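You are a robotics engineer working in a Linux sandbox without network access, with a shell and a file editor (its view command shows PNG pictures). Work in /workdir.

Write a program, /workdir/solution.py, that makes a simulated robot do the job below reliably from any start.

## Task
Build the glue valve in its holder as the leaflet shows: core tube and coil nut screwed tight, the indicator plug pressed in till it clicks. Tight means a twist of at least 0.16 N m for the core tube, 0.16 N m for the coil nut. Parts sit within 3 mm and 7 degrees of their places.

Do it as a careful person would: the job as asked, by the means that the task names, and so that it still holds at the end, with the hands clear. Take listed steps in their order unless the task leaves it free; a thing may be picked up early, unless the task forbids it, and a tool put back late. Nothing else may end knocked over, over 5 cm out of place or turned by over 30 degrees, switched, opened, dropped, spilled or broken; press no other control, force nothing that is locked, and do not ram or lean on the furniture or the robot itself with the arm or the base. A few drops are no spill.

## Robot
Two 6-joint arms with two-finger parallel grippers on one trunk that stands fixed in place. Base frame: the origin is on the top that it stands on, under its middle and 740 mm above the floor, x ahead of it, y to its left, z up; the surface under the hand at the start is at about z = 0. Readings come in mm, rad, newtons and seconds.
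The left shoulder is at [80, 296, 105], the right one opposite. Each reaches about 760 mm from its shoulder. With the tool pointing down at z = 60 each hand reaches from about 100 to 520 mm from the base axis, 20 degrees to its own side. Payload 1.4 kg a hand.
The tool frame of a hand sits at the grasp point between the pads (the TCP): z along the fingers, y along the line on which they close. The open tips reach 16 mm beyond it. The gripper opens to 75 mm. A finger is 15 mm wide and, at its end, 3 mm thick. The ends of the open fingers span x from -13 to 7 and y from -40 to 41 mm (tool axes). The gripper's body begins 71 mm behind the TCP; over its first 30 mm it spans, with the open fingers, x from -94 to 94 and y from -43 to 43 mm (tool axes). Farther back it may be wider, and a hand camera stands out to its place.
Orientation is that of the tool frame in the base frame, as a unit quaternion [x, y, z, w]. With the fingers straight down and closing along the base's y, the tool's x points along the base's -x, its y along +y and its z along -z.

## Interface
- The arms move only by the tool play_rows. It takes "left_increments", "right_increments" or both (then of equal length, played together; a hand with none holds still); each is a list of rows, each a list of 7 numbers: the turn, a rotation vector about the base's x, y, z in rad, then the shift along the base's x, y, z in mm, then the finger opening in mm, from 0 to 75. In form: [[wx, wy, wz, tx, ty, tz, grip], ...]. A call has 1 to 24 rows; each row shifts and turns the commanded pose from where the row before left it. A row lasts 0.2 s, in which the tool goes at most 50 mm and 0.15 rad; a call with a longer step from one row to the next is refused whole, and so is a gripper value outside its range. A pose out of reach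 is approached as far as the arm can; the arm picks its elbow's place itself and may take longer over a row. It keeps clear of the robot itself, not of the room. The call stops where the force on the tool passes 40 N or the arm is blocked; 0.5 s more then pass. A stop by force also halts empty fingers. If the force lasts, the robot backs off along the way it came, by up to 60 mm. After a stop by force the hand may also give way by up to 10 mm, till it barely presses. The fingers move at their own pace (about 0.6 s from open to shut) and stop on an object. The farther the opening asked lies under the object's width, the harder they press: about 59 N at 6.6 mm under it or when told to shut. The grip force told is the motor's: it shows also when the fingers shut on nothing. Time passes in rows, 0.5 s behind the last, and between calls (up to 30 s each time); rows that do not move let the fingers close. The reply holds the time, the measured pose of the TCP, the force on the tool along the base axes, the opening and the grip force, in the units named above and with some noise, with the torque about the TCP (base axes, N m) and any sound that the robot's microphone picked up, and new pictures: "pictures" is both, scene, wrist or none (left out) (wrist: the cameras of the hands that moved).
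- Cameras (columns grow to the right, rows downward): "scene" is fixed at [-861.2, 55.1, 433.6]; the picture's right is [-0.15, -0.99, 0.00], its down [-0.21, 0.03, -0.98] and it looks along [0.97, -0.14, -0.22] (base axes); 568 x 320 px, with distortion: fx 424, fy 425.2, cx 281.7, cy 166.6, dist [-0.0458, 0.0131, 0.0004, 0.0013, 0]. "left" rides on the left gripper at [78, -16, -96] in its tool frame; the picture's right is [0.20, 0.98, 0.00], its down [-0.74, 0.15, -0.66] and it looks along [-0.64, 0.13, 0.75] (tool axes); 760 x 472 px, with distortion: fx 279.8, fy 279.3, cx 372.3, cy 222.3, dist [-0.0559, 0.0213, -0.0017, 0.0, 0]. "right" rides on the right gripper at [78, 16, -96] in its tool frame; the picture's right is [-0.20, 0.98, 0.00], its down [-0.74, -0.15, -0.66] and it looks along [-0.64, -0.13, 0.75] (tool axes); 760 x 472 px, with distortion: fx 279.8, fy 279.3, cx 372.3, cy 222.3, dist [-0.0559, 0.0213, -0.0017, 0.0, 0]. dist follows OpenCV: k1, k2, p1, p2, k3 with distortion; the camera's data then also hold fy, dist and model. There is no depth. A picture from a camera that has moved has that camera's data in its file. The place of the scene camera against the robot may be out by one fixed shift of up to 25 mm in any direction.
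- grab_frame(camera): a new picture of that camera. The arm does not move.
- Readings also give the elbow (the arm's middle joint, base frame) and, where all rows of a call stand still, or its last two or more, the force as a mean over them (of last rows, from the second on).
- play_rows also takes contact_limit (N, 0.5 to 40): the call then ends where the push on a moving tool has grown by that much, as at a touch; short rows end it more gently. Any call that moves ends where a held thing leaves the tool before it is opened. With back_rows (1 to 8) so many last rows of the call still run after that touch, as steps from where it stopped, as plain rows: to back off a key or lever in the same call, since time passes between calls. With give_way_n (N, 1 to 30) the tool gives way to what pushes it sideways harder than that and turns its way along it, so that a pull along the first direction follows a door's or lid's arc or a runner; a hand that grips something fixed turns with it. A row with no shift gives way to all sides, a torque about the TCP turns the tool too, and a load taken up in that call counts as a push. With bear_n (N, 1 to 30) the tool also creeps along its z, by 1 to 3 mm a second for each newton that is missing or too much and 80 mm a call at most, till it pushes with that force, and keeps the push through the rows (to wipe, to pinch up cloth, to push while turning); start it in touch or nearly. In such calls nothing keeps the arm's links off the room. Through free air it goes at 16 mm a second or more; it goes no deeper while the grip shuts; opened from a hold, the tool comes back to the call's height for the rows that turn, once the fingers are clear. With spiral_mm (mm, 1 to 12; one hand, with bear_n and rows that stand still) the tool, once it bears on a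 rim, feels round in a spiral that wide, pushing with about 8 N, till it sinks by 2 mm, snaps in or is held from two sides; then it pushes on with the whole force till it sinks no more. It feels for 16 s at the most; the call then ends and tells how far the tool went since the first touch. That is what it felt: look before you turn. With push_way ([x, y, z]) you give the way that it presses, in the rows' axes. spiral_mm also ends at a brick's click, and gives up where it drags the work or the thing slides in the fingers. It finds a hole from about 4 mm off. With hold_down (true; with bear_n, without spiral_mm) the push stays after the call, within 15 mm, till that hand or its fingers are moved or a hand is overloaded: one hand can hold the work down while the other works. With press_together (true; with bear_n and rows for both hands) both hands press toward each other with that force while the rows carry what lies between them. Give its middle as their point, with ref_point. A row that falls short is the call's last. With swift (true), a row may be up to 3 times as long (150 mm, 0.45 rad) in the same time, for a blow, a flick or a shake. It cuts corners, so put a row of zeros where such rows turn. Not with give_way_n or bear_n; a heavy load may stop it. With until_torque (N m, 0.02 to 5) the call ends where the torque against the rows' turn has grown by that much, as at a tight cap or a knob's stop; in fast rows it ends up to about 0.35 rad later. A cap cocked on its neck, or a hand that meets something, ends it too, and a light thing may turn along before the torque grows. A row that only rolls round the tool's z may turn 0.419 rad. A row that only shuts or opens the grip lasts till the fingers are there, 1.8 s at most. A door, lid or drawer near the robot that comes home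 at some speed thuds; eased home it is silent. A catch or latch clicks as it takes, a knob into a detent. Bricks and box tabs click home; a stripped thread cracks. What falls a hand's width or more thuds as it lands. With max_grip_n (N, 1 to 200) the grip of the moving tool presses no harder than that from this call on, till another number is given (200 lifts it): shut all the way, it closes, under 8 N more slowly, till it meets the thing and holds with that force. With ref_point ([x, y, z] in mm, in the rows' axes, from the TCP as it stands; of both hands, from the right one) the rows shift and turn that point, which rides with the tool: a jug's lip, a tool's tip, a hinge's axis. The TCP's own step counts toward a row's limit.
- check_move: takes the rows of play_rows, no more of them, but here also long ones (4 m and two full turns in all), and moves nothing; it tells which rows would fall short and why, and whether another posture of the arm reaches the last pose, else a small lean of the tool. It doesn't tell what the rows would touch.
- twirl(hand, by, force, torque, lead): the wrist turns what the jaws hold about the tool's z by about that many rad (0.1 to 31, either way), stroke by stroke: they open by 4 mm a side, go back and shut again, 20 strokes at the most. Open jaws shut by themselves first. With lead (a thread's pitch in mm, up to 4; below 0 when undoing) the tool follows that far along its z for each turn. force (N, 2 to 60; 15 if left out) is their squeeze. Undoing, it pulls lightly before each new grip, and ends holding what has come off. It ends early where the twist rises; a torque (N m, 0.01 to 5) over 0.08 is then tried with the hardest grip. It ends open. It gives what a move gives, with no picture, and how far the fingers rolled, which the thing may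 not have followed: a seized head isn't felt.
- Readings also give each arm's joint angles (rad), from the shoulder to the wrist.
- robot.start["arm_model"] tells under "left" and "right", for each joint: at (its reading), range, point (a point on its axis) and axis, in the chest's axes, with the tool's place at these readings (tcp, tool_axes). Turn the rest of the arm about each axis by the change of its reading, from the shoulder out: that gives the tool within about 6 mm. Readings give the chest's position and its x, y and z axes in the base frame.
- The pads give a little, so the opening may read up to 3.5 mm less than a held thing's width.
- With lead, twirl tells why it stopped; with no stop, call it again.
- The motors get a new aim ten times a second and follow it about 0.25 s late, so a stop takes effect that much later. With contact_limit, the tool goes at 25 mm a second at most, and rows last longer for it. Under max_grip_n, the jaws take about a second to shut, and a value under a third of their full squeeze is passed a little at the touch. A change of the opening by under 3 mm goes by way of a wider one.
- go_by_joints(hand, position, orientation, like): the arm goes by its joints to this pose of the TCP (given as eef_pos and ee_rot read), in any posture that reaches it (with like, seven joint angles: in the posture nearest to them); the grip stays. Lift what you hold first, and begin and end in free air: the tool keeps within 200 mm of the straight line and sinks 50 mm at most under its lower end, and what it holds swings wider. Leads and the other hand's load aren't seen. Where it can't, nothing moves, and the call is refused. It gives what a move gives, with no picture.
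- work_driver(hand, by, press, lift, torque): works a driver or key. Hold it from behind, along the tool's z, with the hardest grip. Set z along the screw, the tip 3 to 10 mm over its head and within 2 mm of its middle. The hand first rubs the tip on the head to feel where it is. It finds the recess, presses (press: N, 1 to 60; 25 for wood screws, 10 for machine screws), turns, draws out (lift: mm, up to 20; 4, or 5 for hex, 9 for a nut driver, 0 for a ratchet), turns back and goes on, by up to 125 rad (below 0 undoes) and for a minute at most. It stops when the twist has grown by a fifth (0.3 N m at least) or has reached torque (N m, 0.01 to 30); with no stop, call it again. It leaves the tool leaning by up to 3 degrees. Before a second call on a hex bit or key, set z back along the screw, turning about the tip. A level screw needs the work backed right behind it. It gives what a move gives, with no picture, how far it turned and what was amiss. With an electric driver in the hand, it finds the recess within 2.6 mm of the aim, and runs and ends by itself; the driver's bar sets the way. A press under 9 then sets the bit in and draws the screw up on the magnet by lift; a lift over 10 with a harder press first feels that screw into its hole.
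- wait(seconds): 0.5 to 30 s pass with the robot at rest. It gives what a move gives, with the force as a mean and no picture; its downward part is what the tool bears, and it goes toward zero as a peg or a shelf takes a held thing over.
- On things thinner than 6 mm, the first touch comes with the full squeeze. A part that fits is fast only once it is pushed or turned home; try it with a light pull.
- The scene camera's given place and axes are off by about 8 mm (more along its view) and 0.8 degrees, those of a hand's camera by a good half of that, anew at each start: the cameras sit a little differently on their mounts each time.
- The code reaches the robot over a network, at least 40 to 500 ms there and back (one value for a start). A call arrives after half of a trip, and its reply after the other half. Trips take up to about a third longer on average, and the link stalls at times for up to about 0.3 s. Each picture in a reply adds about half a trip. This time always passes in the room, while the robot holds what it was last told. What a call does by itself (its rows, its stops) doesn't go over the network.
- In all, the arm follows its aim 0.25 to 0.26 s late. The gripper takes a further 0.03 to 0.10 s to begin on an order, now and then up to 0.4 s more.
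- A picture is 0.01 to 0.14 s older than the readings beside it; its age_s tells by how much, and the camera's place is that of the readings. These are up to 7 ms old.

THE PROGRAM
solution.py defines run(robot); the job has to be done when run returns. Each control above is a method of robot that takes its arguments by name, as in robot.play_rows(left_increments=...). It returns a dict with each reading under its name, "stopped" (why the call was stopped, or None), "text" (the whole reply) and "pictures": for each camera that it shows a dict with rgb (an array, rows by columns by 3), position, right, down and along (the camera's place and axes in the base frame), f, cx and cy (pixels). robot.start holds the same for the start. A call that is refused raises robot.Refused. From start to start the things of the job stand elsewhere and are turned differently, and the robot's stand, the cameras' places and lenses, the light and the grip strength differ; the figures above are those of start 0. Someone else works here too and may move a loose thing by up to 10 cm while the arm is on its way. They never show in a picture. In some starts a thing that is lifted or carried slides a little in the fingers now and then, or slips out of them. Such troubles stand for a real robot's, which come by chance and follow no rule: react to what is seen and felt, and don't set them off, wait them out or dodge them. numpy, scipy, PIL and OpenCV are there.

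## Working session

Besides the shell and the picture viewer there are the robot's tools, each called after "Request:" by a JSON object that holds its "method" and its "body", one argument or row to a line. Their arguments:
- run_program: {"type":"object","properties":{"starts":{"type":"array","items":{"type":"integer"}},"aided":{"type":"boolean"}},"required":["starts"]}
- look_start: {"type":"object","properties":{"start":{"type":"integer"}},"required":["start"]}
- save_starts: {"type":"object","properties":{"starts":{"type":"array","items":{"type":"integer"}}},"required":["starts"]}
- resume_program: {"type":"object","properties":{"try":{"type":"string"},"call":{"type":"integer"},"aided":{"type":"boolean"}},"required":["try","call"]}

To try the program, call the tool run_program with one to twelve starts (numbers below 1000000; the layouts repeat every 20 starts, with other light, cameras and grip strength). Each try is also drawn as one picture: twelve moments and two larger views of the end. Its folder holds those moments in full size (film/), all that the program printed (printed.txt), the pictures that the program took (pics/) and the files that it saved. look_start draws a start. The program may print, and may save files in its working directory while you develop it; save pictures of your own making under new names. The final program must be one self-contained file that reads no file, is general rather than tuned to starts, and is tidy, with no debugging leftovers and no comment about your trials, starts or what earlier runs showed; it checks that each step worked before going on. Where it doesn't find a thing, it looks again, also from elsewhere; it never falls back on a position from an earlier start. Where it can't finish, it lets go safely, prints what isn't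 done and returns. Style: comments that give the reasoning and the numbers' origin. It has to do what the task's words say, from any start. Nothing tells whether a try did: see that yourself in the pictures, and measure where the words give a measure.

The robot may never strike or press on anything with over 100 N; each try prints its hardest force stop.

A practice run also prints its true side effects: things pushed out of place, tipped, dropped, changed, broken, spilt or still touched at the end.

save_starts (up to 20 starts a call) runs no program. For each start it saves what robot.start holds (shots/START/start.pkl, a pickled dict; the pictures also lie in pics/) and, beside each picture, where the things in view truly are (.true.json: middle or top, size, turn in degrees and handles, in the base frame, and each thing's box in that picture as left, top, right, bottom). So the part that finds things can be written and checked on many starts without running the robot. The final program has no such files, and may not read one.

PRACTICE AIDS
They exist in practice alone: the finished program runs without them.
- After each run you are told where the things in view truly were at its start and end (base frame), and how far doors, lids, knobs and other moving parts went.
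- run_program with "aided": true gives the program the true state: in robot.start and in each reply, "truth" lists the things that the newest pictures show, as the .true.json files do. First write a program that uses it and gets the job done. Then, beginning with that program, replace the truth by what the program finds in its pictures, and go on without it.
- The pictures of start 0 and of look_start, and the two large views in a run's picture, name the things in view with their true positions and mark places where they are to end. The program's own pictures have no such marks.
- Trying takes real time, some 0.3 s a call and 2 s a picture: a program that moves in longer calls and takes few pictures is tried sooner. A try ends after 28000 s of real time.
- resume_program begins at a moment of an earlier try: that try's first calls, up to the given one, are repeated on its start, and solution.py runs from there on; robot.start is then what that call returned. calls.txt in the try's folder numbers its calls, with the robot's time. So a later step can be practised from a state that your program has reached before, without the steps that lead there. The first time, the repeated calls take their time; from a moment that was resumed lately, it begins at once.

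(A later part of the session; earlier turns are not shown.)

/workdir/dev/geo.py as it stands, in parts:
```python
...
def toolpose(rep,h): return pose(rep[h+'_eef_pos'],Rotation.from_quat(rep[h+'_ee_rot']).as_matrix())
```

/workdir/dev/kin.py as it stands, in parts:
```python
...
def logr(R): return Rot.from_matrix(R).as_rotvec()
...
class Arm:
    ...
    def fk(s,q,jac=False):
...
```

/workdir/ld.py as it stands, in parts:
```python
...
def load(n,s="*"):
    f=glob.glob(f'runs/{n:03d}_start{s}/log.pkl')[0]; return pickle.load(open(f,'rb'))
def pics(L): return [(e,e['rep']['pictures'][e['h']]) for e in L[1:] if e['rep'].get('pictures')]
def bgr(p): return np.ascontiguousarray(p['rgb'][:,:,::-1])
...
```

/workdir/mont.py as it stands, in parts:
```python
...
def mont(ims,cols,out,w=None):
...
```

```bash
cd /workdir && cat dev/geo.py ld.py mont.py
```

```text
import numpy as np, cv2
from scipy.spatial.transform import Rotation
from scipy.spatial import ConvexHull

def rot(v):
    v=np.asarray(v,float); a=np.sqrt(v@v)
    if a<1e-12: return np.eye(3)
    k=v/a; K=np.array([[0,-k[2],k[1]],[k[2],0,-k[0]],[-k[1],k[0],0]])
    return np.eye(3)+np.sin(a)*K+(1-np.cos(a))*K@K
def rotvec(R): return Rotation.from_matrix(R[:3,:3]).as_rotvec()
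def pose(p=(0,0,0),R=np.eye(3)):
    T=np.eye(4); T[:3,:3]=R; T[:3,3]=p; return T
def inv(T): return pose(-T[:3,:3].T@T[:3,3],T[:3,:3].T)
def apply(T,P): return np.asarray(P,float)@T[:3,:3].T+T[:3,3]
def unit(v): return v/np.maximum(np.linalg.norm(v,axis=-1,keepdims=True),1e-12)
def rz(d): return rot([0,0,np.radians(d)])
def ry(d): return rot([0,np.radians(d),0])
def rx(d): return rot([np.radians(d),0,0])
def nudge(T,d): return pose(T[:3,3]+d[:3],rot(d[3:])@T[:3,:3])

class Lathe:
    def __init__(s,profile,paint,T=np.eye(4),mute=()):
        s.pr=np.array(profile,float); s.paint=paint; s.T=T; s.Ti=inv(T); s.mute=mute
    def edges(s,eye,gap):
        e=apply(s.Ti,eye); P=[];D=[]
        for i,(r,z) in enumerate(s.pr):
            if r>.5 and i not in s.mute:
                a=np.linspace(0,2*np.pi,max(8,int(2*np.pi*r/gap)),endpoint=False)
                c,n=np.cos(a),np.sin(a)
                P.append(np.c_[r*c,r*n,z+0*a]); D.append(np.c_[-n,c,0*a])
        rho,az=np.hypot(e[0],e[1]),np.arctan2(e[1],e[0])
        for (r0,z0),(r1,z1) in zip(s.pr,s.pr[1:]):
            if z1-z0<.9: continue
            c=(r0+(r1-r0)*(e[2]-z0)/(z1-z0))/max(rho,1e-6)
            if abs(c)>=1: continue
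            n=max(1,int((z1-z0)/gap)); t=(np.arange(n)+.5)/n
            for a in az+np.arccos(c)*np.array([1,-1]):
                A=np.array([r0*np.cos(a),r0*np.sin(a),z0]); B=np.array([r1*np.cos(a),r1*np.sin(a),z1])
                P.append(A+t[:,None]*(B-A)); D.append(np.tile(unit(B-A),(n,1)))
        if not P: return np.zeros((0,3)),np.zeros((0,3))
        return apply(s.T,np.vstack(P)),np.vstack(D)@s.T[:3,:3].T
    def hit(s,eye,rays):
        e=apply(s.Ti,eye); d=rays@s.T[:3,:3]
        r0,z0=s.pr[:-1].T[:,:,None]; r1,z1=s.pr[1:].T[:,:,None]
        dz=np.where(z1==z0,1e-3,z1-z0); k=(r1-r0)/dz
        u=r0+k*(e[2]-z0); w=k*d[:,2]
        a=d[:,0]**2+d[:,1]**2-w*w; b=d[:,:2]@e[:2]-u*w; c=e[:2]@e[:2]-u*u
        disc=b*b-a*c; root=np.sqrt(np.maximum(disc,0)); best=np.full(len(d),np.inf)
        with np.errstate(all='ignore'):
            for t in((-b-root)/a,(-b+root)/a):
                f=(e[2]+t*d[:,2]-z0)/dz
                best=np.minimum(best,np.where((disc>0)&(f>=0)&(f<=1)&(t>0),t,np.inf).min(0))
        return best

class Hull:
    def __init__(s,corners,paint,mute=False,rim=False):
        s.V=np.array(corners,float); s.paint=paint; h=ConvexHull(s.V); s.eq=h.equations; s.E=[]; s.rim=rim
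        for f,(tri,nb) in enumerate(zip(h.simplices,h.neighbors)):
            for k in range(3):
                if nb[k]>f and s.eq[f,:3]@s.eq[nb[k],:3]<.9999 and not mute: s.E.append((*sorted((tri[(k+1)%3],tri[(k+2)%3])),f,nb[k]))
        s.E.sort()
    def edges(s,eye,gap):
        P=[np.zeros((0,3))];D=[np.zeros((0,3))]; front=s.eq@np.r_[eye,1]>0
        for i,j,f,g in s.E:
            if not (front[f]!=front[g] or (front[f] and not s.rim)): continue
            d=s.V[j]-s.V[i]; L=np.linalg.norm(d); n=int(L/gap+.5)
            if n: P.append(s.V[i]+((np.arange(n)+.5)/n)[:,None]*d); D.append(np.tile(d/L,(n,1)))
        return np.vstack(P),np.vstack(D)
    def hit(s,eye,rays):
        out=s.eq[:,:3]@eye+s.eq[:,3]; rate=rays@s.eq[:,:3].T
        t=-out/np.where(rate==0,1e-12,rate)
        near=np.where(rate<0,t,-np.inf).max(1); far=np.where(rate>=0,t,np.inf).min(1)
        return np.where((near<far)&(near>0),near,np.inf)
def box(x,y,z,paint,**k): return Hull([(a,b,c) for a in x for b in y for c in z],paint,**k)

class View:
    def __init__(s,pic):
        s.K=np.array([[pic['f'],0,pic['cx']],[0,pic.get('fy',pic['f']),pic['cy']],[0,0,1]])
        h,w=pic['rgb'].shape[:2]; s.size=np.array([w,h])
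        m=cv2.initUndistortRectifyMap(s.K,np.array(pic.get('dist',np.zeros(5)),float),None,s.K,(w,h),cv2.CV_32FC1)
        s.rgb=cv2.remap(pic['rgb'],*m,cv2.INTER_CUBIC,borderMode=cv2.BORDER_REPLICATE)
        s.T=pose(pic['position'],Rotation.from_matrix(np.array([pic['right'],pic['down'],pic['along']]).T).as_matrix())
        lab=cv2.cvtColor(s.rgb.astype(np.float32)/255,cv2.COLOR_RGB2Lab)
        s.lab=cv2.GaussianBlur(lab,(0,0),.6)
    def pixels(s,P):
        C=apply(inv(s.T),P); return (C/np.maximum(C[...,2:],1))@s.K[:2].T
    def rays(s,uv):
        uv=np.asarray(uv,float)
        return unit(np.concatenate([(uv-s.K[:2,2])/s.K.diagonal()[:2],np.ones_like(uv[...,:1])],-1))@s.T[:3,:3].T
    def at_height(s,uv,z):
        d=s.rays(uv); return s.T[:3,3]+d*((z-s.T[2,3])/d[...,2:])
    def sample(s,img,uv):
        uv=uv.astype(np.float32); return cv2.remap(img,uv[...,0],uv[...,1],cv2.INTER_LINEAR,borderMode=cv2.BORDER_REPLICATE)

def first_hit(things,eye,rays):
    best=np.full(len(rays),np.inf)
    for model,T in things:
        e=apply(inv(T),eye); d=rays@T[:3,:3]
        for s in model: best=np.minimum(best,s.hit(e,d))
    return best
def outline(view,model,T,others=(),spacing=3.):
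    eye=view.T[:3,3]; gap=spacing*np.linalg.norm(eye-T[:3,3])/view.K[0,0]
    E=[s.edges(apply(inv(T),eye),gap) for s in model]
    P=np.vstack([e[0] for e in E]); D=np.vstack([e[1] for e in E])
    W=apply(T,P); dist=np.linalg.norm(W-eye,axis=1); uv=view.pixels(W)
    ok=((uv>3)&(uv<view.size-4)).all(1)
    ok[ok]=first_hit([(model,T),*others],eye,unit(W[ok]-eye))>dist[ok]-.4
    return P[ok],D[ok]
def normals(view,T,P,D):
    uv=view.pixels(apply(T,P)); t=unit(view.pixels(apply(T,P+.1*D))-uv)
    return uv,np.c_[-t[:,1],t[:,0]]
def profile(view,uv,n,reach):
    s=np.arange(-reach-1,reach+1.01,.5); t=np.c_[n[:,1],-n[:,0]]
    at=uv[:,None]+s[:,None]*n[:,None]
    c=sum(view.sample(view.lab,at+k*t[:,None]) for k in(-1,0,1))/3
    return s[1:-1],np.linalg.norm(c[:,2:]-c[:,:-2],axis=2)
def match(view,uv,n,reach):
    s,g=profile(view,uv,n,reach)
    a,b,c=g[:,:-2],g[:,1:-1],g[:,2:]
    peak=(b>=a)&(b>c)
    off=s[1:-1]+.25*(a-c)/np.minimum(a-2*b+c,-1e-6)
    merit=np.where(peak,b/(b+4)*np.exp(-.5*(off/(reach*.6))**2),0)
    k=merit.argmax(1); i=np.arange(len(k))
    return np.where(peak[i,k],off[i,k],0),np.where(peak[i,k],b[i,k]**2/(b[i,k]**2+9),0)
def jac(view,T,P,n):
    W=apply(T,P); C=apply(inv(view.T),W); m=n*view.K.diagonal()[:2]
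    g=np.c_[m,-(m*C[:,:2]).sum(1)/C[:,2]]/C[:,2:]@view.T[:3,:3].T
    return np.c_[g,np.cross(W-T[:3,3],g)]
def fit(views,model,T0,sigma,others=(),reaches=(6,4,3,2,1.5,1.5),T=None):
    T=T0.copy() if T is None else T; prior=np.diag(1/np.r_[sigma[:3],np.radians(sigma[3:])]**2)
    for reach in reaches:
        rows=[]
        for v in views:
            P,D=outline(v,model,T,others)
            if len(P)<4: continue
            uv,n=normals(v,T,P,D); off,w=match(v,uv,n,reach); rows.append((jac(v,T,P,n),off,w))
        if not rows: return T,0,prior
        A,off,w=[np.concatenate(x) for x in zip(*rows)]
        d=np.zeros(6); d0=np.r_[T[:3,3]-T0[:3,3],rotvec(T@inv(T0))]
        for _ in range(5):
            r=off-A@d; k=w/(1+(r/(reach*.35))**2)**2
            H=(A*k[:,None]).T@A+prior; d=np.linalg.solve(H,A.T@(k*off)-prior@d0)
        T=nudge(T,d)
    return T,float((w*np.exp(-.5*(r/.6)**2)).mean()),H
def draw(view,things,k=4,pad=12,others=(),size=None):
    U=[view.pixels(apply(T,outline(view,m,T,[t for j,t in enumerate(things) if j!=i]+list(others))[0])) for i,(m,T) in enumerate(things)]
    u=np.vstack(U)
    if not len(u): u=np.array([[0,0],view.size])
    lo=np.maximum(u.min(0)-pad,0).astype(int); hi=np.minimum(u.max(0)+pad,view.size).astype(int)
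    if size: k=size/(hi-lo).max()
    im=cv2.resize(view.rgb[lo[1]:hi[1],lo[0]:hi[0],::-1],None,fx=k,fy=k,interpolation=cv2.INTER_CUBIC)
    for uu,c in zip(U,[(0,255,0),(255,0,255),(0,255,255),(255,255,0),(0,0,255)]*3):
        for p in (uu-lo+.5)*k-.5: cv2.circle(im,(int(round(p[0]*4)),int(round(p[1]*4))),3,c,-1,cv2.LINE_AA,2)
    return cv2.rotate(im,cv2.ROTATE_180)

def search(view,model,T,reach=25,others=()):
    """shift in the picture that puts the outline on edges"""
    P,D=outline(view,model,T,others,4.)
    if len(P)<8: return T,0
    uv,n=normals(view,T,P,D)
    if not hasattr(view,'edge'):
        gx=cv2.Sobel(view.lab,cv2.CV_32F,1,0)/8; gy=cv2.Sobel(view.lab,cv2.CV_32F,0,1)/8
        xx,xy,yy=(gx*gx).sum(2),(gx*gy).sum(2),(gy*gy).sum(2)
        view.edge=cv2.GaussianBlur(np.dstack([xx-yy,2*xy])/(xx+yy+9)[...,None],(0,0),1.)
    s=np.arange(-reach,reach+1); sh=np.stack(np.meshgrid(s,s),-1).reshape(-1,2)
    e=view.sample(view.edge,uv[None]+sh[:,None])
    sc=(e[...,0]*(n[:,0]**2-n[:,1]**2)+e[...,1]*2*n[:,0]*n[:,1]).mean(1)
    b=sc.argmax(); c=apply(T,P).mean(0); eye=view.T[:3,3]
    r=view.rays(view.pixels(c)+sh[b]); Rm=rot(np.cross(unit(c-eye),r))
    return pose(T[:3,3]+eye+Rm@(c-eye)-c,T[:3,:3]),sc[b]

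def refine_shape(make,g,obs,fixed=(),iters=8,sig=(20,20,20,5,5,5),gs=1.,verbose=True,reaches=None):
    """obs: list of [[(view,others,args)..],T]; joint fit of shape and poses (development only)"""
    g=np.array(g,float); g0=g.copy(); n=len(g); T0=[o[2] if len(o)>2 else o[1].copy() for o in obs]
    prior=np.diag(1/np.r_[sig[:3],np.radians(sig[3:])]**2)
    for it in range(iters):
        reach=reaches[it] if reaches else [3,3,2,2][it] if it<4 else 1.5
        cache={}
        Gp=np.diag([1e6 if k in fixed else 1/gs**2 for k in range(n)]); S=Gp.copy(); b=-Gp@(g-g0); keep=[]; Q=[]
        for o,t0 in zip(obs,T0):
            T=o[1]; rows=[]
            for v,others,arg in o[0]:
                if arg not in cache: cache[arg]=make(g,*arg),[make(g+1e-4*np.eye(n)[k],*arg) for k in range(n)]
                M,Ms=cache[arg]; eye=v.T[:3,3]; gap=2.003*np.linalg.norm(eye-T[:3,3])/v.K[0,0]
                def raw(M):
                    E=[s.edges(apply(inv(T),eye),gap) for s in M]; return np.vstack([e[0] for e in E]),np.vstack([e[1] for e in E])
                P,D=raw(M); W=apply(T,P); uv=v.pixels(W); ok=((uv>3)&(uv<v.size-4)).all(1)
                ok&=first_hit([(M,T),*others],eye,unit(W-eye))>np.linalg.norm(W-eye,axis=1)-.4
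                if ok.sum()<4: continue
                uv,nn=normals(v,T,P[ok],D[ok]); off,w=match(v,uv,nn,reach); A=jac(v,T,P[ok],nn); B=np.zeros((len(uv),n))
                for k in range(n):
                    Pk=raw(Ms[k])[0]
                    if Pk.shape==P.shape: B[:,k]=((v.pixels(apply(T,Pk[ok]))-uv)*nn).sum(1)/1e-4
                B[np.abs(B)>50]=0
                Q.append((w*np.exp(-.5*(off/.6)**2)).mean())
                rows.append((A,B,off,w/(1+(off/(reach*.45))**2)**2))
            A,B,off,w=[np.concatenate(x) for x in zip(*rows)]
            d0=np.r_[T[:3,3]-t0[:3,3],rotvec(T@inv(t0))]
            Hi=np.linalg.inv((A.T*w)@A+prior); C=(A.T*w)@B; a=A.T@(w*off)-prior@d0
            S+=(B.T*w)@B-C.T@Hi@C; b+=B.T@(w*off)-C.T@Hi@a; keep.append((Hi,C,a))
        dg=np.linalg.solve(S,b); g+=dg
        for o,(Hi,C,a) in zip(obs,keep): o[1]=nudge(o[1],Hi@(a-C@dg))
    if verbose: print('g',g.round(2),'\nsd',np.sqrt(np.diag(np.linalg.inv(S))).round(2),'\nq',np.round(Q,2))
    return g
def toolview(rep,h):
    v=View(rep['pictures'][h]); T=pose(rep[h+'_eef_pos'],Rotation.from_quat(rep[h+'_ee_rot']).as_matrix()); v.T=inv(T)@v.T; return v
def fingers(o):
    M=[]
    for s in(1,-1):
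        f=lambda L:[(x,s*(y+o/2),z) for x,y,z in L]
        knee=[(7.4,6.2,-8),(7.4,0,-8),(-21.6,-.3,-8),(-21.6,3,-8)]
        M+=[Hull(f([(7.2,3.2,16.2),(7.2,-.2,16.2),(-2.7,-.5,13.8),(-2.7,2.6,13.8)]+knee),'dark',rim=True),Hull(f(knee+[(7.4,26,-58),(7.4,3.5,-58),(-62,1.4,-58),(-62,10,-58)]),'dark',rim=True)]
    return M
def holder(g=(60,42.5,26.1,6.6,23.8,34.8,18.35,8.66,50.57,33.06,6.9,1.7,5.87)):
    a,b,c,zp,zf,zt,e,f,bx,by,rw,hw,rh=g
    M=[box((-a,a),(-b,b),(0,zp),'plate'),box((-c,c),(-c,c),(zp,zf),'steel'),box((-c,-e),(-c,c),(zf,zt),'steel')]
    for s in(1,-1):
        M+=[box((-e,c),(s*e,s*c),(zf,zt),'steel'),box((e,c),(s*f,s*e),(zf,zt),'steel')]
        for u in(1,-1): M+=[Lathe([(rw,zp),(rw,zp+hw),(0,zp+hw)],'steel',pose((u*bx,s*by,0)),mute=(0,)),Lathe([(4.6,zp+hw),(4.6,zp+hw+4),(0,zp+hw+4)],'steel',pose((u*bx,s*by,0)),mute=(0,1))]
    M+=[Lathe([(rh,zf+.1),(0,zf+.1)],'plate')]
    return M
def toolpose(rep,h): return pose(rep[h+'_eef_pos'],Rotation.from_quat(rep[h+'_ee_rot']).as_matrix())
import sys; sys.path.insert(0,'dev')
from kin import *; import pickle,cv2,glob
from mont import mont
np.set_printoptions(suppress=True,precision=2,linewidth=160)
def load(n,s="*"):
    f=glob.glob(f'runs/{n:03d}_start{s}/log.pkl')[0]; return pickle.load(open(f,'rb'))
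def pics(L): return [(e,e['rep']['pictures'][e['h']]) for e in L[1:] if e['rep'].get('pictures')]
def bgr(p): return np.ascontiguousarray(p['rgb'][:,:,::-1])
def zoom(p,x0,y0,x1,y1,k=4,grid=20,gamma=1.0):
    im=bgr(p) if isinstance(p,dict) else p
    im=cv2.resize(im[y0:y1,x0:x1],None,fx=k,fy=k,interpolation=cv2.INTER_CUBIC)
    if gamma!=1: im=(255*(im/255.)**gamma).astype(np.uint8)
    if grid:
        for x in range(-(-x0//grid)*grid,x1,grid):
            X=int((x-x0+.5)*k); cv2.line(im,(X,0),(X,8),(0,255,0),1); cv2.putText(im,str(x),(X-12,20),0,.4,(0,255,0),1)
            for y in range(-(-y0//grid)*grid,y1,grid): cv2.circle(im,(X,int((y-y0+.5)*k)),1,(0,255,0),-1)
        for y in range(-(-y0//grid)*grid,y1,grid):
            Y=int((y-y0+.5)*k); cv2.putText(im,str(y),(0,Y+4),0,.4,(0,255,0),1)
    return im
def plot(curves,w=500,h=300,title='',lim=None):
    im=np.full((h,w,3),255,np.uint8); X=np.concatenate([c[0] for c in curves]); Y=np.concatenate([c[1] for c in curves])
    x0,x1,y0,y1=X.min(),X.max()+1e-9,Y.min(),Y.max()+1e-9
    if lim: y0,y1=lim
    f=lambda x,y:np.c_[40+(np.array(x)-x0)/(x1-x0)*(w-50),h-20-(np.array(y)-y0)/(y1-y0)*(h-40)].astype(np.int32)
    for y in np.linspace(y0,y1,5): p=f([x0,x1],[y,y]); cv2.line(im,tuple(p[0]),tuple(p[1]),(220,220,220)); cv2.putText(im,f'{y:.2f}',(0,p[0,1]),0,.35,(0,0,0))
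    for x in np.linspace(x0,x1,5): p=f([x],[y0]); cv2.putText(im,f'{x:.1f}',(p[0,0]-15,h-5),0,.35,(0,0,0))
    for c,col in zip(curves,[(255,0,0),(0,0,255),(0,150,0),(0,150,200),(150,0,150),(0,0,0)]*3):
        p=f(*c); cv2.polylines(im,[p],False,col,1,cv2.LINE_AA); [cv2.circle(im,tuple(q),1,col,-1) for q in p]
    cv2.putText(im,title,(60,14),0,.5,(0,0,0)); return im
import sys,cv2,numpy as np
def mont(ims,cols,out,w=None):
    ims=[cv2.imread(i) if isinstance(i,str) else i for i in ims]
    if w: ims=[cv2.resize(i,(w,int(i.shape[0]*w/i.shape[1])),interpolation=cv2.INTER_AREA if w<i.shape[1] else cv2.INTER_CUBIC) for i in ims]
    H=max(i.shape[0] for i in ims);W=max(i.shape[1] for i in ims)
    rows=(len(ims)+cols-1)//cols
    M=np.zeros((rows*H,cols*W,3),np.uint8)
    for k,i in enumerate(ims):
        M[k//cols*H:k//cols*H+i.shape[0],k%cols*W:k%cols*W+i.shape[1]]=i
    cv2.imwrite(out,M)
if __name__=='__main__':
    mont(sys.argv[4:],int(sys.argv[2]),sys.argv[1],int(sys.argv[3]) or None)
```

```bash
cd /workdir && cat solution.py | sed -n 95,200p; cat t7.py t9.py t10.py; cat tab.py
```

```text
def view(h,target,roll,pitch,dist,up=18):
    "pose which has the target dist from the camera, up degrees above the optical axis"
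    R=Rz(azim(h,target)+roll)@Ry(-pitch)@DOWN
    cam=np.array([78,16 if h=='right' else -16,-96.]); a=np.radians(40-up)
    d=np.array([-np.sin(a),-cam[1]/125,np.cos(a)]); d/=np.linalg.norm(d)
    return np.array(target)-R@(cam+d*dist),R
def at(h,az,r,z,pitch,roll=0):
    a=az if h=='right' else -az
    return np.r_[SH[h],z]+Rz(a)@[r,0,0],Rz(a)@Ry(-pitch)@Rz(roll)@DOWN
def run(robot):
    x=X(robot)
    for h in('left','right'): x.jgo(h,*at(h,0,190,160,3),quiet=True)
    for h in('right','left'):
        for a in[(-10,190,165,3),(25,190,165,3),(60,190,165,3),(60,250,235,22),(25,250,235,22),(-10,250,235,22)]:
            x.jgo(h,*at(h,*a),pictures='wrist',hold=1,tag='survey',quiet=True)
        x.jgo(h,*at(h,0,190,160,3),quiet=True)
    if abs(robot.start['left_eef_pos'][0]-397.6)<.05 and abs(robot.start['pictures']['scene']['position'][0]-141.5)<1:
        x.jgo('right',*at('right',55,230,150,0),quiet=True)
        for roll in(0,55,-35,110):
            x.jgo('right',*at('right',55,230,150,0,roll),quiet=True,tag='pose')
            x.jgo('left',*at('left',65,230,190,50),pictures='wrist',hold=1,tag='gripper')
    x.save()
from ld import *; from geo import *
from scipy.optimize import least_squares
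from t6 import fingers
def tip(v,uv):
    x0,y0=int(uv[0])-14,int(uv[1])-10
    L=cv2.resize(v.lab[y0:y0+30,x0:x0+28,0],None,fx=8,fy=8,interpolation=cv2.INTER_CUBIC)
    bg=np.median(L[:24]); fg=np.percentile(L[-40:],10); m=(L<(bg+fg)/2).astype(np.uint8)
    n,lab=cv2.connectedComponents(m); k=np.bincount(lab[-60:,70:150].ravel(),minlength=2)[1:].argmax()+1
    ys,xs=np.nonzero(lab==k); top=ys.min()
    return np.array([(xs[ys<top+20].mean()+.5)/8-.5+x0,(top+.5)/8-.5+y0]),bg-fg
P=[e for e,p in pics(load(5)) if e['tag']=='fingers']
L=[[(e['rep'],e['h']) for e in P if e['h']==h and e['rep'][h+'_opening']>5][::-1] for h in('right','left')]
for s in range(20):
    d=pickle.load(open(f'shots/{s}/start.pkl','rb')); L+=[[(d,'left')],[(d,'right')]]
HE=pickle.load(open('v/he.pkl','rb')); D=[]; obs=[]
for grp,T in zip(L,HE):
    O=[]
    for rep,h in grp:
        v=toolview(rep,h); o=rep[h+'_opening']
        for s in(1,-1):
            uv,c=tip(v,v.pixels(apply(T,[7,s*(o/2+1),12]))); O.append((s,o,uv))
    def res(x): return np.concatenate([v.pixels(np.array([7,s*(o/2+x[3]),16])+x[:3])-uv for s,o,uv in O]+[[(x[3]-1.4)*(100 if len(O)==2 else .01)]])
    r=least_squares(res,[0,0,0,1.]); 
    if len(O)>2: print(r.x,r.fun)
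    elif np.abs(r.fun).max()<1.5: D.append(r.x)
    if np.abs(r.fun).max()<1.5: obs.append([[(toolview(rep,h),[],(round(rep[h+'_opening']),)) for rep,h in grp],pose(r.x[:3])])
D=np.array(D); print(len(D),D.mean(0),D.std(0),np.median(D,0))
g=np.array([2.6,-1.5,14,7,7,-13,7,24.5,-50,1,-21,0,0.,.8,4,0,2.4])
g=refine_shape(fingers,g,obs,sig=(.02,.02,.02,.02,.02,.02),iters=14,gs=2,reaches=[10,10,8,8,6,6,4,4,3,3,2,2,2,2])
pickle.dump([o[1] for o in obs[:2]],open('v/he1.pkl','wb'))
mont([draw(o[0][k][0],[(fingers(g,*o[0][k][2]),o[1])],size=700)[150:] for o,k in ((obs[0],2),(obs[1],2),(obs[0],0),(obs[1],1))],2,'v/a.png')
from ld import *; from geo import *
from scipy.optimize import least_squares
O=pickle.load(open('v/cal1.pkl','rb')); st=load(5)[0]['rep']
A={h:Arm(st['arm_model'][h],np.array(st['chest position'])) for h in('left','right')}
MASS=[0,1.3,1.0,.45,.4,.75]
def grav(a,q):
    p,R,Jm,P,Ax=a.fk(q,True)
    com=[P[0],(P[1]+P[2])/2,(P[2]+P[3])/2,(P[3]+P[4])/2,(P[4]+P[5])/2,p+R@[-30,0,-85]]
    return np.array([sum(np.cross(com[k]-P[i],[0,0,-9.81e-3*MASS[k]])@Ax[i] for k in range(i,6)) for i in range(6)])
for o in O:
    a=A[o['h']]; o['tau']=grav(a,o['q']); o['J']=a.fk(o['q'],True)[2]; o['lag']=a.ik(*o['cmd'],o['q'])-o['q']
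    o['W']=np.linalg.cholesky(np.linalg.inv(np.linalg.inv(o['H'])*1.5+np.diag([.1,.1,.1,.001,.001,.001])**2)).T
def run(feat,name,mount=True,show=False):
    nf=feat(O[0]).shape[1]; n=nf+6
    def res(x,raw=False):
        H=pose([x[0],x[1],0],rz(x[2])); r=[]
        for o in O:
            y=x[3:3+n] if o['h']=='right' else x[3+n:]
            d=o['J']@(feat(o)@y[:nf]); Tt=nudge(o['Tt'],d)@pose(y[nf:nf+3],rot(y[nf+3:]/57.3))
            Tp=o['Tt']@inv(Tt)@H
            e=np.r_[Tp[:3,3]-o['T'][:3,3],rotvec(Tp@inv(o['T']))]
            r.append(e*[1,1,1,57.3,57.3,57.3] if raw else o['W']@e)
        if raw: return np.array(r)
        s=np.tile(np.r_[np.ones(nf)/3,np.ones(6)/(1 if mount else .01)*[1,1,1,2,2,2]],2)
        return np.r_[np.concatenate(r),x[3:]*s]
    s=least_squares(res,np.r_[372,-170,-90,np.zeros(2*n)],loss='soft_l1',f_scale=2); r=res(s.x,True)
    print(name,'cost',round(s.cost),'H',s.x[:3],'mad',1.48*np.median(np.abs(r),0)); print('  R',s.x[3:3+n]); print('  L',s.x[3+n:])
    return r
D=np.pi/180
if __name__=='__main__':
    run(lambda o:np.eye(6)*D,'offsets')
    run(lambda o:np.c_[np.eye(6),np.diag(o['tau'])[:,1:]]*D,'+grav')
    run(lambda o:np.c_[np.eye(6),np.diag(o['tau'])[:,1:],np.diag(np.sign(o['lag']))]*D,'+dir')
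    r=run(lambda o:np.c_[np.eye(6),np.diag(o['tau'])[:,1:],np.diag(np.tanh(o['tau']/.05))[:,3:]]*D,'+backlash')
    for o,e in list(zip(O,r))[:30]: print(o['q'],o['tau'],np.degrees(o['lag']).round(1),e.round(1))
from t9 import *
def shiftmat(d):
    "twist at a point -> twist at point+d"
    M=np.eye(6); M[:3,3:]=[[0,d[2],-d[1]],[-d[2],0,d[0]],[d[1],-d[0],0]]; return M
def run(feat,name,geo=0.,ms=1.,OO=O,show=True):
    nf=feat(O[0]).shape[1]; n=nf+6+15; H0=pose([375,-170,0],rz(-90)); Am=[];Y=[];Ws=[]
    for o in OO:
        p,R,Jm,P,Ax=A[o['h']].fk(o['q'],True)
        G=np.c_[np.eye(6),np.r_[np.array([unit(P[2]-P[1]),unit(P[3]-P[2]),unit(P[4]-P[3]),Ax[1],Ax[4],unit(np.cross(Ax[1],[0,0,1]))]).T,np.zeros((3,6))],np.array([np.r_[np.cross(u,p-c),u] for u,c in[(unit(P[2]-P[1]),P[1]),(unit(P[3]-P[2]),P[2]),(unit(np.cross(Ax[1],Ax[4])),P[4])]]).T*D]
        c=np.r_[60,300 if o['h']=='left' else -300,60]
        for k in range(3): G[:,3+k]=np.r_[np.cross(np.eye(3)[k],p-c),np.eye(3)[k]]*D
        Mt=np.zeros((6,6)); Mt[:3,:3]=R; Mt[3:,3:]=R*D
        B=-shiftmat(o['T'][:3,3]-p)@np.c_[Jm@feat(o),Mt,G]
        a=np.zeros((6,4+2*n)); a[0,0]=a[1,1]=1; a[5,2]=D; a[:3,3]=-(o['T'][:3,3]-o['cam'][:3,3])/100
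        k=4 if o['h']=='right' else 4+n; a[:,k:k+n]=B
        Am.append(a); Y.append(np.r_[o['T'][:3,3]-H0[:3,3],rotvec(o['T']@inv(H0))]); Ws.append(o['W'])
    Am,Y,Ws=map(np.array,(Am,Y,Ws)); w=np.ones(len(Y))
    s=np.r_[1e-3,1e-3,1e-3,.2,np.tile(np.r_[np.ones(nf)/2,np.array([1,1,1,2,2,2])/ms,np.ones(15)/(geo+1e-3)],2)]
    for _ in range(10):
        a=(Ws@Am*w[:,None,None]).reshape(-1,Am.shape[2]); y=((Ws@Y[...,None])[...,0]*w[:,None]).ravel()
        C=np.linalg.inv(a.T@a+np.diag(s*s)); x=C@a.T@y; r=Y-Am@x; chi=((Ws@r[...,None])**2).sum((1,2)); w=1/np.sqrt(1+chi/30)
    r=r*[1,1,1,57.3,57.3,57.3]
    print(name,'chi',np.median(chi).round(1),'H',x[:4],'mad',1.48*np.median(np.abs(r),0))
    if show:
      for y in(x[4:4+n],x[4+n:]): print('   ',y[:nf],'|',y[nf:nf+6],'|',y[nf+6:] if geo else '')
    return r
if __name__=='__main__':
    f0=lambda o:np.eye(6)*D
    f1=lambda o:np.c_[np.eye(6),np.diag(o['tau'])[:,1:5]]*D
    f2=lambda o:np.c_[np.eye(6),np.diag(o['tau'])[:,1:5],np.diag(np.sign(o['lag']))]*D
    f3=lambda o:np.c_[np.eye(6),np.diag(o['tau'])[:,1:5],np.diag(np.sign(o['lag'])),np.diag(np.tanh(o['tau']/.1))[:,3:5]]*D
    f4=lambda o:np.c_[np.eye(6),np.diag(o['tau'])[:,1:5],np.diag(np.sign(o['lag'])),np.diag(o['q']-[.5,.2,1.6,1.1,1.57,0])]*D
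    run(f0,'off+scale'); run(f1,'grav+scale'); run(f2,'dir+scale');run(f3,'backl'); run(f4,'gain'); run(f0,'off geo',2); r=run(f2,'all',2)
import json,pickle,glob
for s in range(20):
    T={}
    for c in ['scene','left','right']:
        for t in json.load(open(f'shots/{s}/pics/000_{c}.true.json'))['things']:
            T[t['name']]=t
    d=pickle.load(open(f'shots/{s}/start.pkl','rb'))
    print('==',s,d['left_eef_pos'],d['right_eef_pos'],d['pictures']['scene']['position'],d['pictures']['scene']['f'],d['pictures']['left']['f'],d['pictures']['left']['rgb'].shape)
    for n,t in T.items():
        print('  ',n,[int(x) for x in t['centre']],[int(x) for x in t['size']],int(t['yaw']),t['tilt'],{k:v for k,v in t.items() if k not in('name','centre','size','yaw','tilt','foot_top_z','box')} or '')
```

View /workdir/start0/pics/000_scene.png

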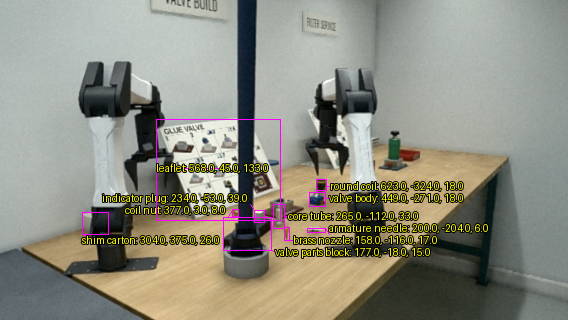

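```bash
cd /workdir && python3 -c "
from ld import *
L=load(8,1)
P=pics(L)
print([(e['h'],e['tag']) for e,p in P])
mont([cv2.rotate(bgr(p),cv2.ROTATE_180) for e,p in P[:12]],3,'v/a.png',640)
print(L[0]['rep'].keys())
print(L[0]['rep']['truth'])
"
```

```text
[('right', 'survey'), ('right', 'survey'), ('right', 'survey'), ('right', 'survey'), ('right', 'survey'), ('right', 'survey'), ('left', 'survey'), ('left', 'survey'), ('left', 'survey'), ('left', 'survey'), ('left', 'survey'), ('left', 'survey'), ('left', 'gripper'), ('left', 'gripper'), ('left', 'gripper'), ('left', 'gripper')]
dict_keys(['stopped', 'text', 'time_s', 'left_eef_pos', 'left_ee_rot', 'left_force', 'left_moment', 'left_opening', 'left_grasp_force', 'left_joint angles', 'left_elbow', 'right_eef_pos', 'right_ee_rot', 'right_force', 'right_moment', 'right_opening', 'right_grasp_force', 'right_joint angles', 'right_elbow', 'chest position', 'chest axes', 'truth', 'pictures', 'arm_model'])
[{'name': 'valve body', 'centre': [300.0, -29.0, 18.0], 'size': [50.0, 36.0, 36.0], 'yaw': -7.0, 'tilt': 0, 'foot_top_z': [0.0, 36.0]}, {'name': 'brass nozzle', 'centre': [322.0, -193.0, 17.0], 'size': [13.0, 13.0, 34.0], 'yaw': -150.0, 'tilt': 0, 'foot_top_z': [0.0, 34.0]}, {'name': 'armature needle', 'centre': [388.0, 204.0, 6.0], 'size': [13.0, 13.0, 48.0], 'yaw': -157.0, 'tilt': 90, 'foot_top_z': [0.0, 13.0]}, {'name': 'return spring', 'centre': [444.0, -7.0, 33.0], 'size': [12.0, 12.0, 18.0], 'yaw': -88.0, 'tilt': 0, 'foot_top_z': [24.0, 42.0]}, {'name': 'round coil', 'centre': [396.0, -423.0, 18.0], 'size': [63.0, 36.0, 36.0], 'yaw': -64.0, 'tilt': 0, 'foot_top_z': [0.0, 36.0]}, {'name': 'core tube', 'centre': [267.0, 41.0, 33.0], 'size': [30.0, 30.0, 65.0], 'yaw': 31.0, 'tilt': 0, 'foot_top_z': [0.0, 65.0]}, {'name':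 'coil nut', 'centre': [270.0, -185.0, 8.0], 'size': [26.0, 26.0, 16.0], 'yaw': -136.0, 'tilt': 0, 'foot_top_z': [0.0, 16.0]}, {'name': 'indicator plug', 'centre': [446.0, -51.0, 39.0], 'size': [22.0, 18.0, 35.0], 'yaw': -88.0, 'tilt': 0, 'foot_top_z': [21.0, 56.0]}, {'name': 'leaflet', 'centre': [613.0, -111.0, 133.0], 'size': [420.0, 193.0, 265.0], 'yaw': -93.0, 'tilt': 0, 'foot_top_z': [0.0, 265.0]}, {'name': 'shim carton', 'centre': [680.0, 250.0, 26.0], 'size': [95.0, 62.0, 52.0], 'yaw': -90.0, 'tilt': 0, 'foot_top_z': [0.0, 52.0]}, {'name': 'valve parts block', 'centre': [443.0, 15.0, 15.0], 'size': [180.0, 52.0, 30.0], 'yaw': -88.0, 'tilt': 0, 'foot_top_z': [0.0, 30.0]}]
```

View /workdir/v/a.png

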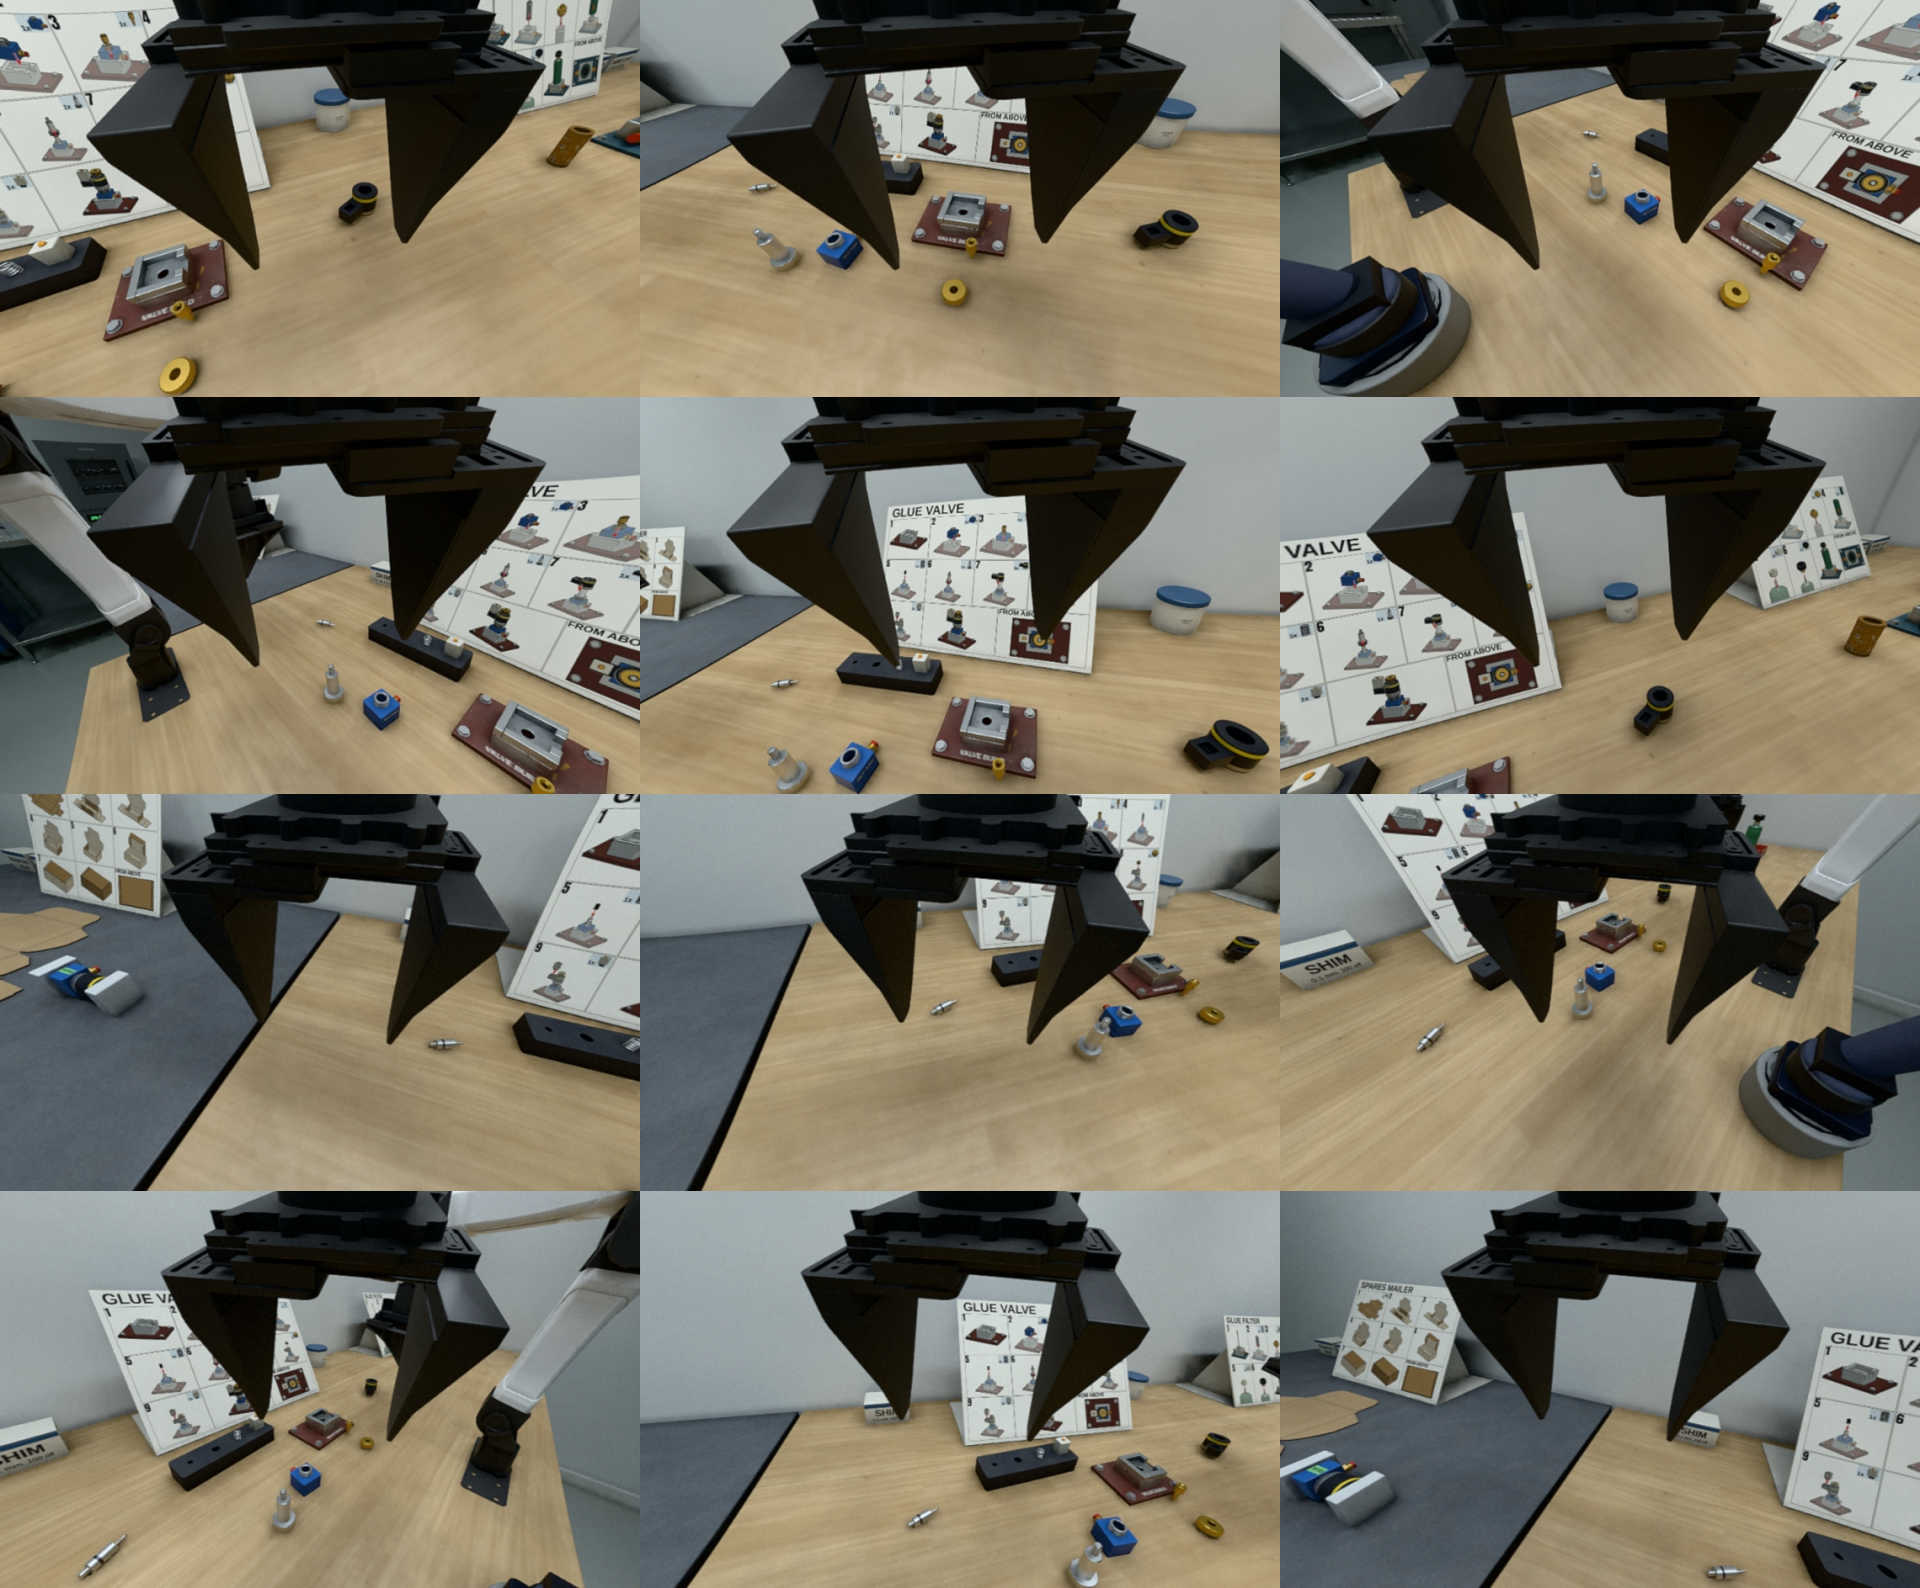

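```bash
cd /workdir && python3 -c "
from ld import *
from geo import toolpose, View, inv, rotvec
L=load(8,1); st=L[0]['rep']
print(st['arm_model']['right']); print(st['chest position'], st['chest axes'])
p=pics(L)[1][1]; print({k:v for k,v in p.items() if k!='rgb'})
for s in (0,3,12,17):
  L=load(8 if s<10 else 9,s); st=L[0]['rep']
  for h in('left','right'):
    a=Arm(st['arm_model'][h],np.array(st['chest position'])); E=[]
    for e in L:
        r=e['rep']; p,R=a.fk(np.array(r[h+'_joint angles'])[J]); T=toolpose(r,h); E.append(np.r_[p-T[:3,3],np.degrees(logr(R@T[:3,:3].T))])
    print(s,h,np.mean(E,0),np.std(E,0),st['chest position'],st['arm_model'][h]['point'][0])
ims=[]
for s in range(20):
    P=pics(load(8 if s<10 else 9,s)); im=cv2.rotate(bgr(P[1][1]),cv2.ROTATE_180); cv2.putText(im,str(s),(5,40),0,1.5,(0,255,0),3); ims.append(im)
mont(ims,4,'v/a.png',480)
"
```

```text
{'at': [0.00942, 0.44227, 0.0, 1.28526, 1.42471, 1.55771, 0.01606], 'range': [[-2.58309, 3.01942], [-1.53589, 2.05949], [0.0, 0.0], [0.03491, 3.05433], [-1.53589, 1.53589], [0.03491, 3.10669], [-2.05949, 2.05949]], 'point': [[60.0, -300.0, -40.9], [80.0, -299.8, 0.0], [80.0, -299.8, 0.0], [193.0, -298.7, 238.6], [444.3, -296.4, 259.6], [483.0, -296.0, 185.2], [443.2, -295.9, 150.3]], 'axis': [[0.0, 0.0, 1.0], [-0.0094, 1.0, 0.0], [0.0, 0.0, 0.0], [-0.0094, 1.0, 0.0], [-0.0094, 1.0, 0.0], [-0.9999, -0.0094, 0.0107], [-0.0108, 0.013, -0.9999]], 'slides': [False, False, False, False, False, False, False], 'tcp': [397.8, -293.9, 19.8], 'tool_axes': [[-0.9999, 0.0067, 0.0109], [0.0069, 0.9999, 0.013], [-0.0108, 0.013, -0.9999]]}
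[-0.1, -0.2, 105.1] [[1.0, 0.0, 0.0], [0.0, 1.0, 0.0], [0.0, 0.0, 1.0]]
{'position': array([ 152.1, -239.7,  255. ]), 'right': array([-0.22,  0.97,  0.02]), 'down': array([0.71, 0.15, 0.69]), 'along': array([ 0.67,  0.17, -0.72]), 'f': 279.8, 'cx': 372.3, 'cy': 222.3, 'fy': 279.3, 'dist': array([-0.06,  0.02, -0.  ,  0.  ,  0.  ]), 'model': 'radial', 'age_s': 0.037}
0 left [-0.01 -0.18  0.23 -0.01 -0.01 -0.01] [0.16 0.15 0.23 0.04 0.05 0.06] [-0.0, -0.2, 105.2] [60.0, 300.0, -40.9]
0 right [ 0.06 -0.35  0.22  0.   -0.03  0.04] [0.16 0.16 0.2  0.05 0.06 0.08] [-0.0, -0.2, 105.2] [60.0, -300.0, -40.9]
3 left [-0.13  0.08 -0.12 -0.01  0.04 -0.02] [0.14 0.23 0.18 0.07 0.07 0.07] [-0.0, -0.0, 105.0] [60.0, 300.0, -40.9]
3 right [-0.08 -0.04  0.1   0.    0.   -0.  ] [0.22 0.2  0.23 0.06 0.06 0.05] [-0.0, -0.0, 105.0] [60.0, -300.0, -40.9]
12 left [ 0.07 -0.09 -0.02  0.03  0.01  0.02] [0.19 0.15 0.15 0.06 0.06 0.06] [0.1, -0.1, 105.0] [60.0, 300.0, -40.9]
12 right [ 0.07 -0.18  0.01  0.02  0.07  0.01] [0.2  0.24 0.21 0.05 0.07 0.07] [0.1, -0.1, 105.0] [60.0, -300.0, -40.9]
17 left [-0.12 -0.01  0.09 -0.02  0.01  0.01] [0.18 0.17 0.14 0.06 0.03 0.03] [-0.2, -0.1, 105.1] [60.0, 300.0, -40.9]
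17 right [-0.15 -0.14  0.01  0.03  0.01  0.02] [0.19 0.14 0.16 0.04 0.08 0.06] [-0.2, -0.1, 105.1] [60.0, -300.0, -40.9]
```

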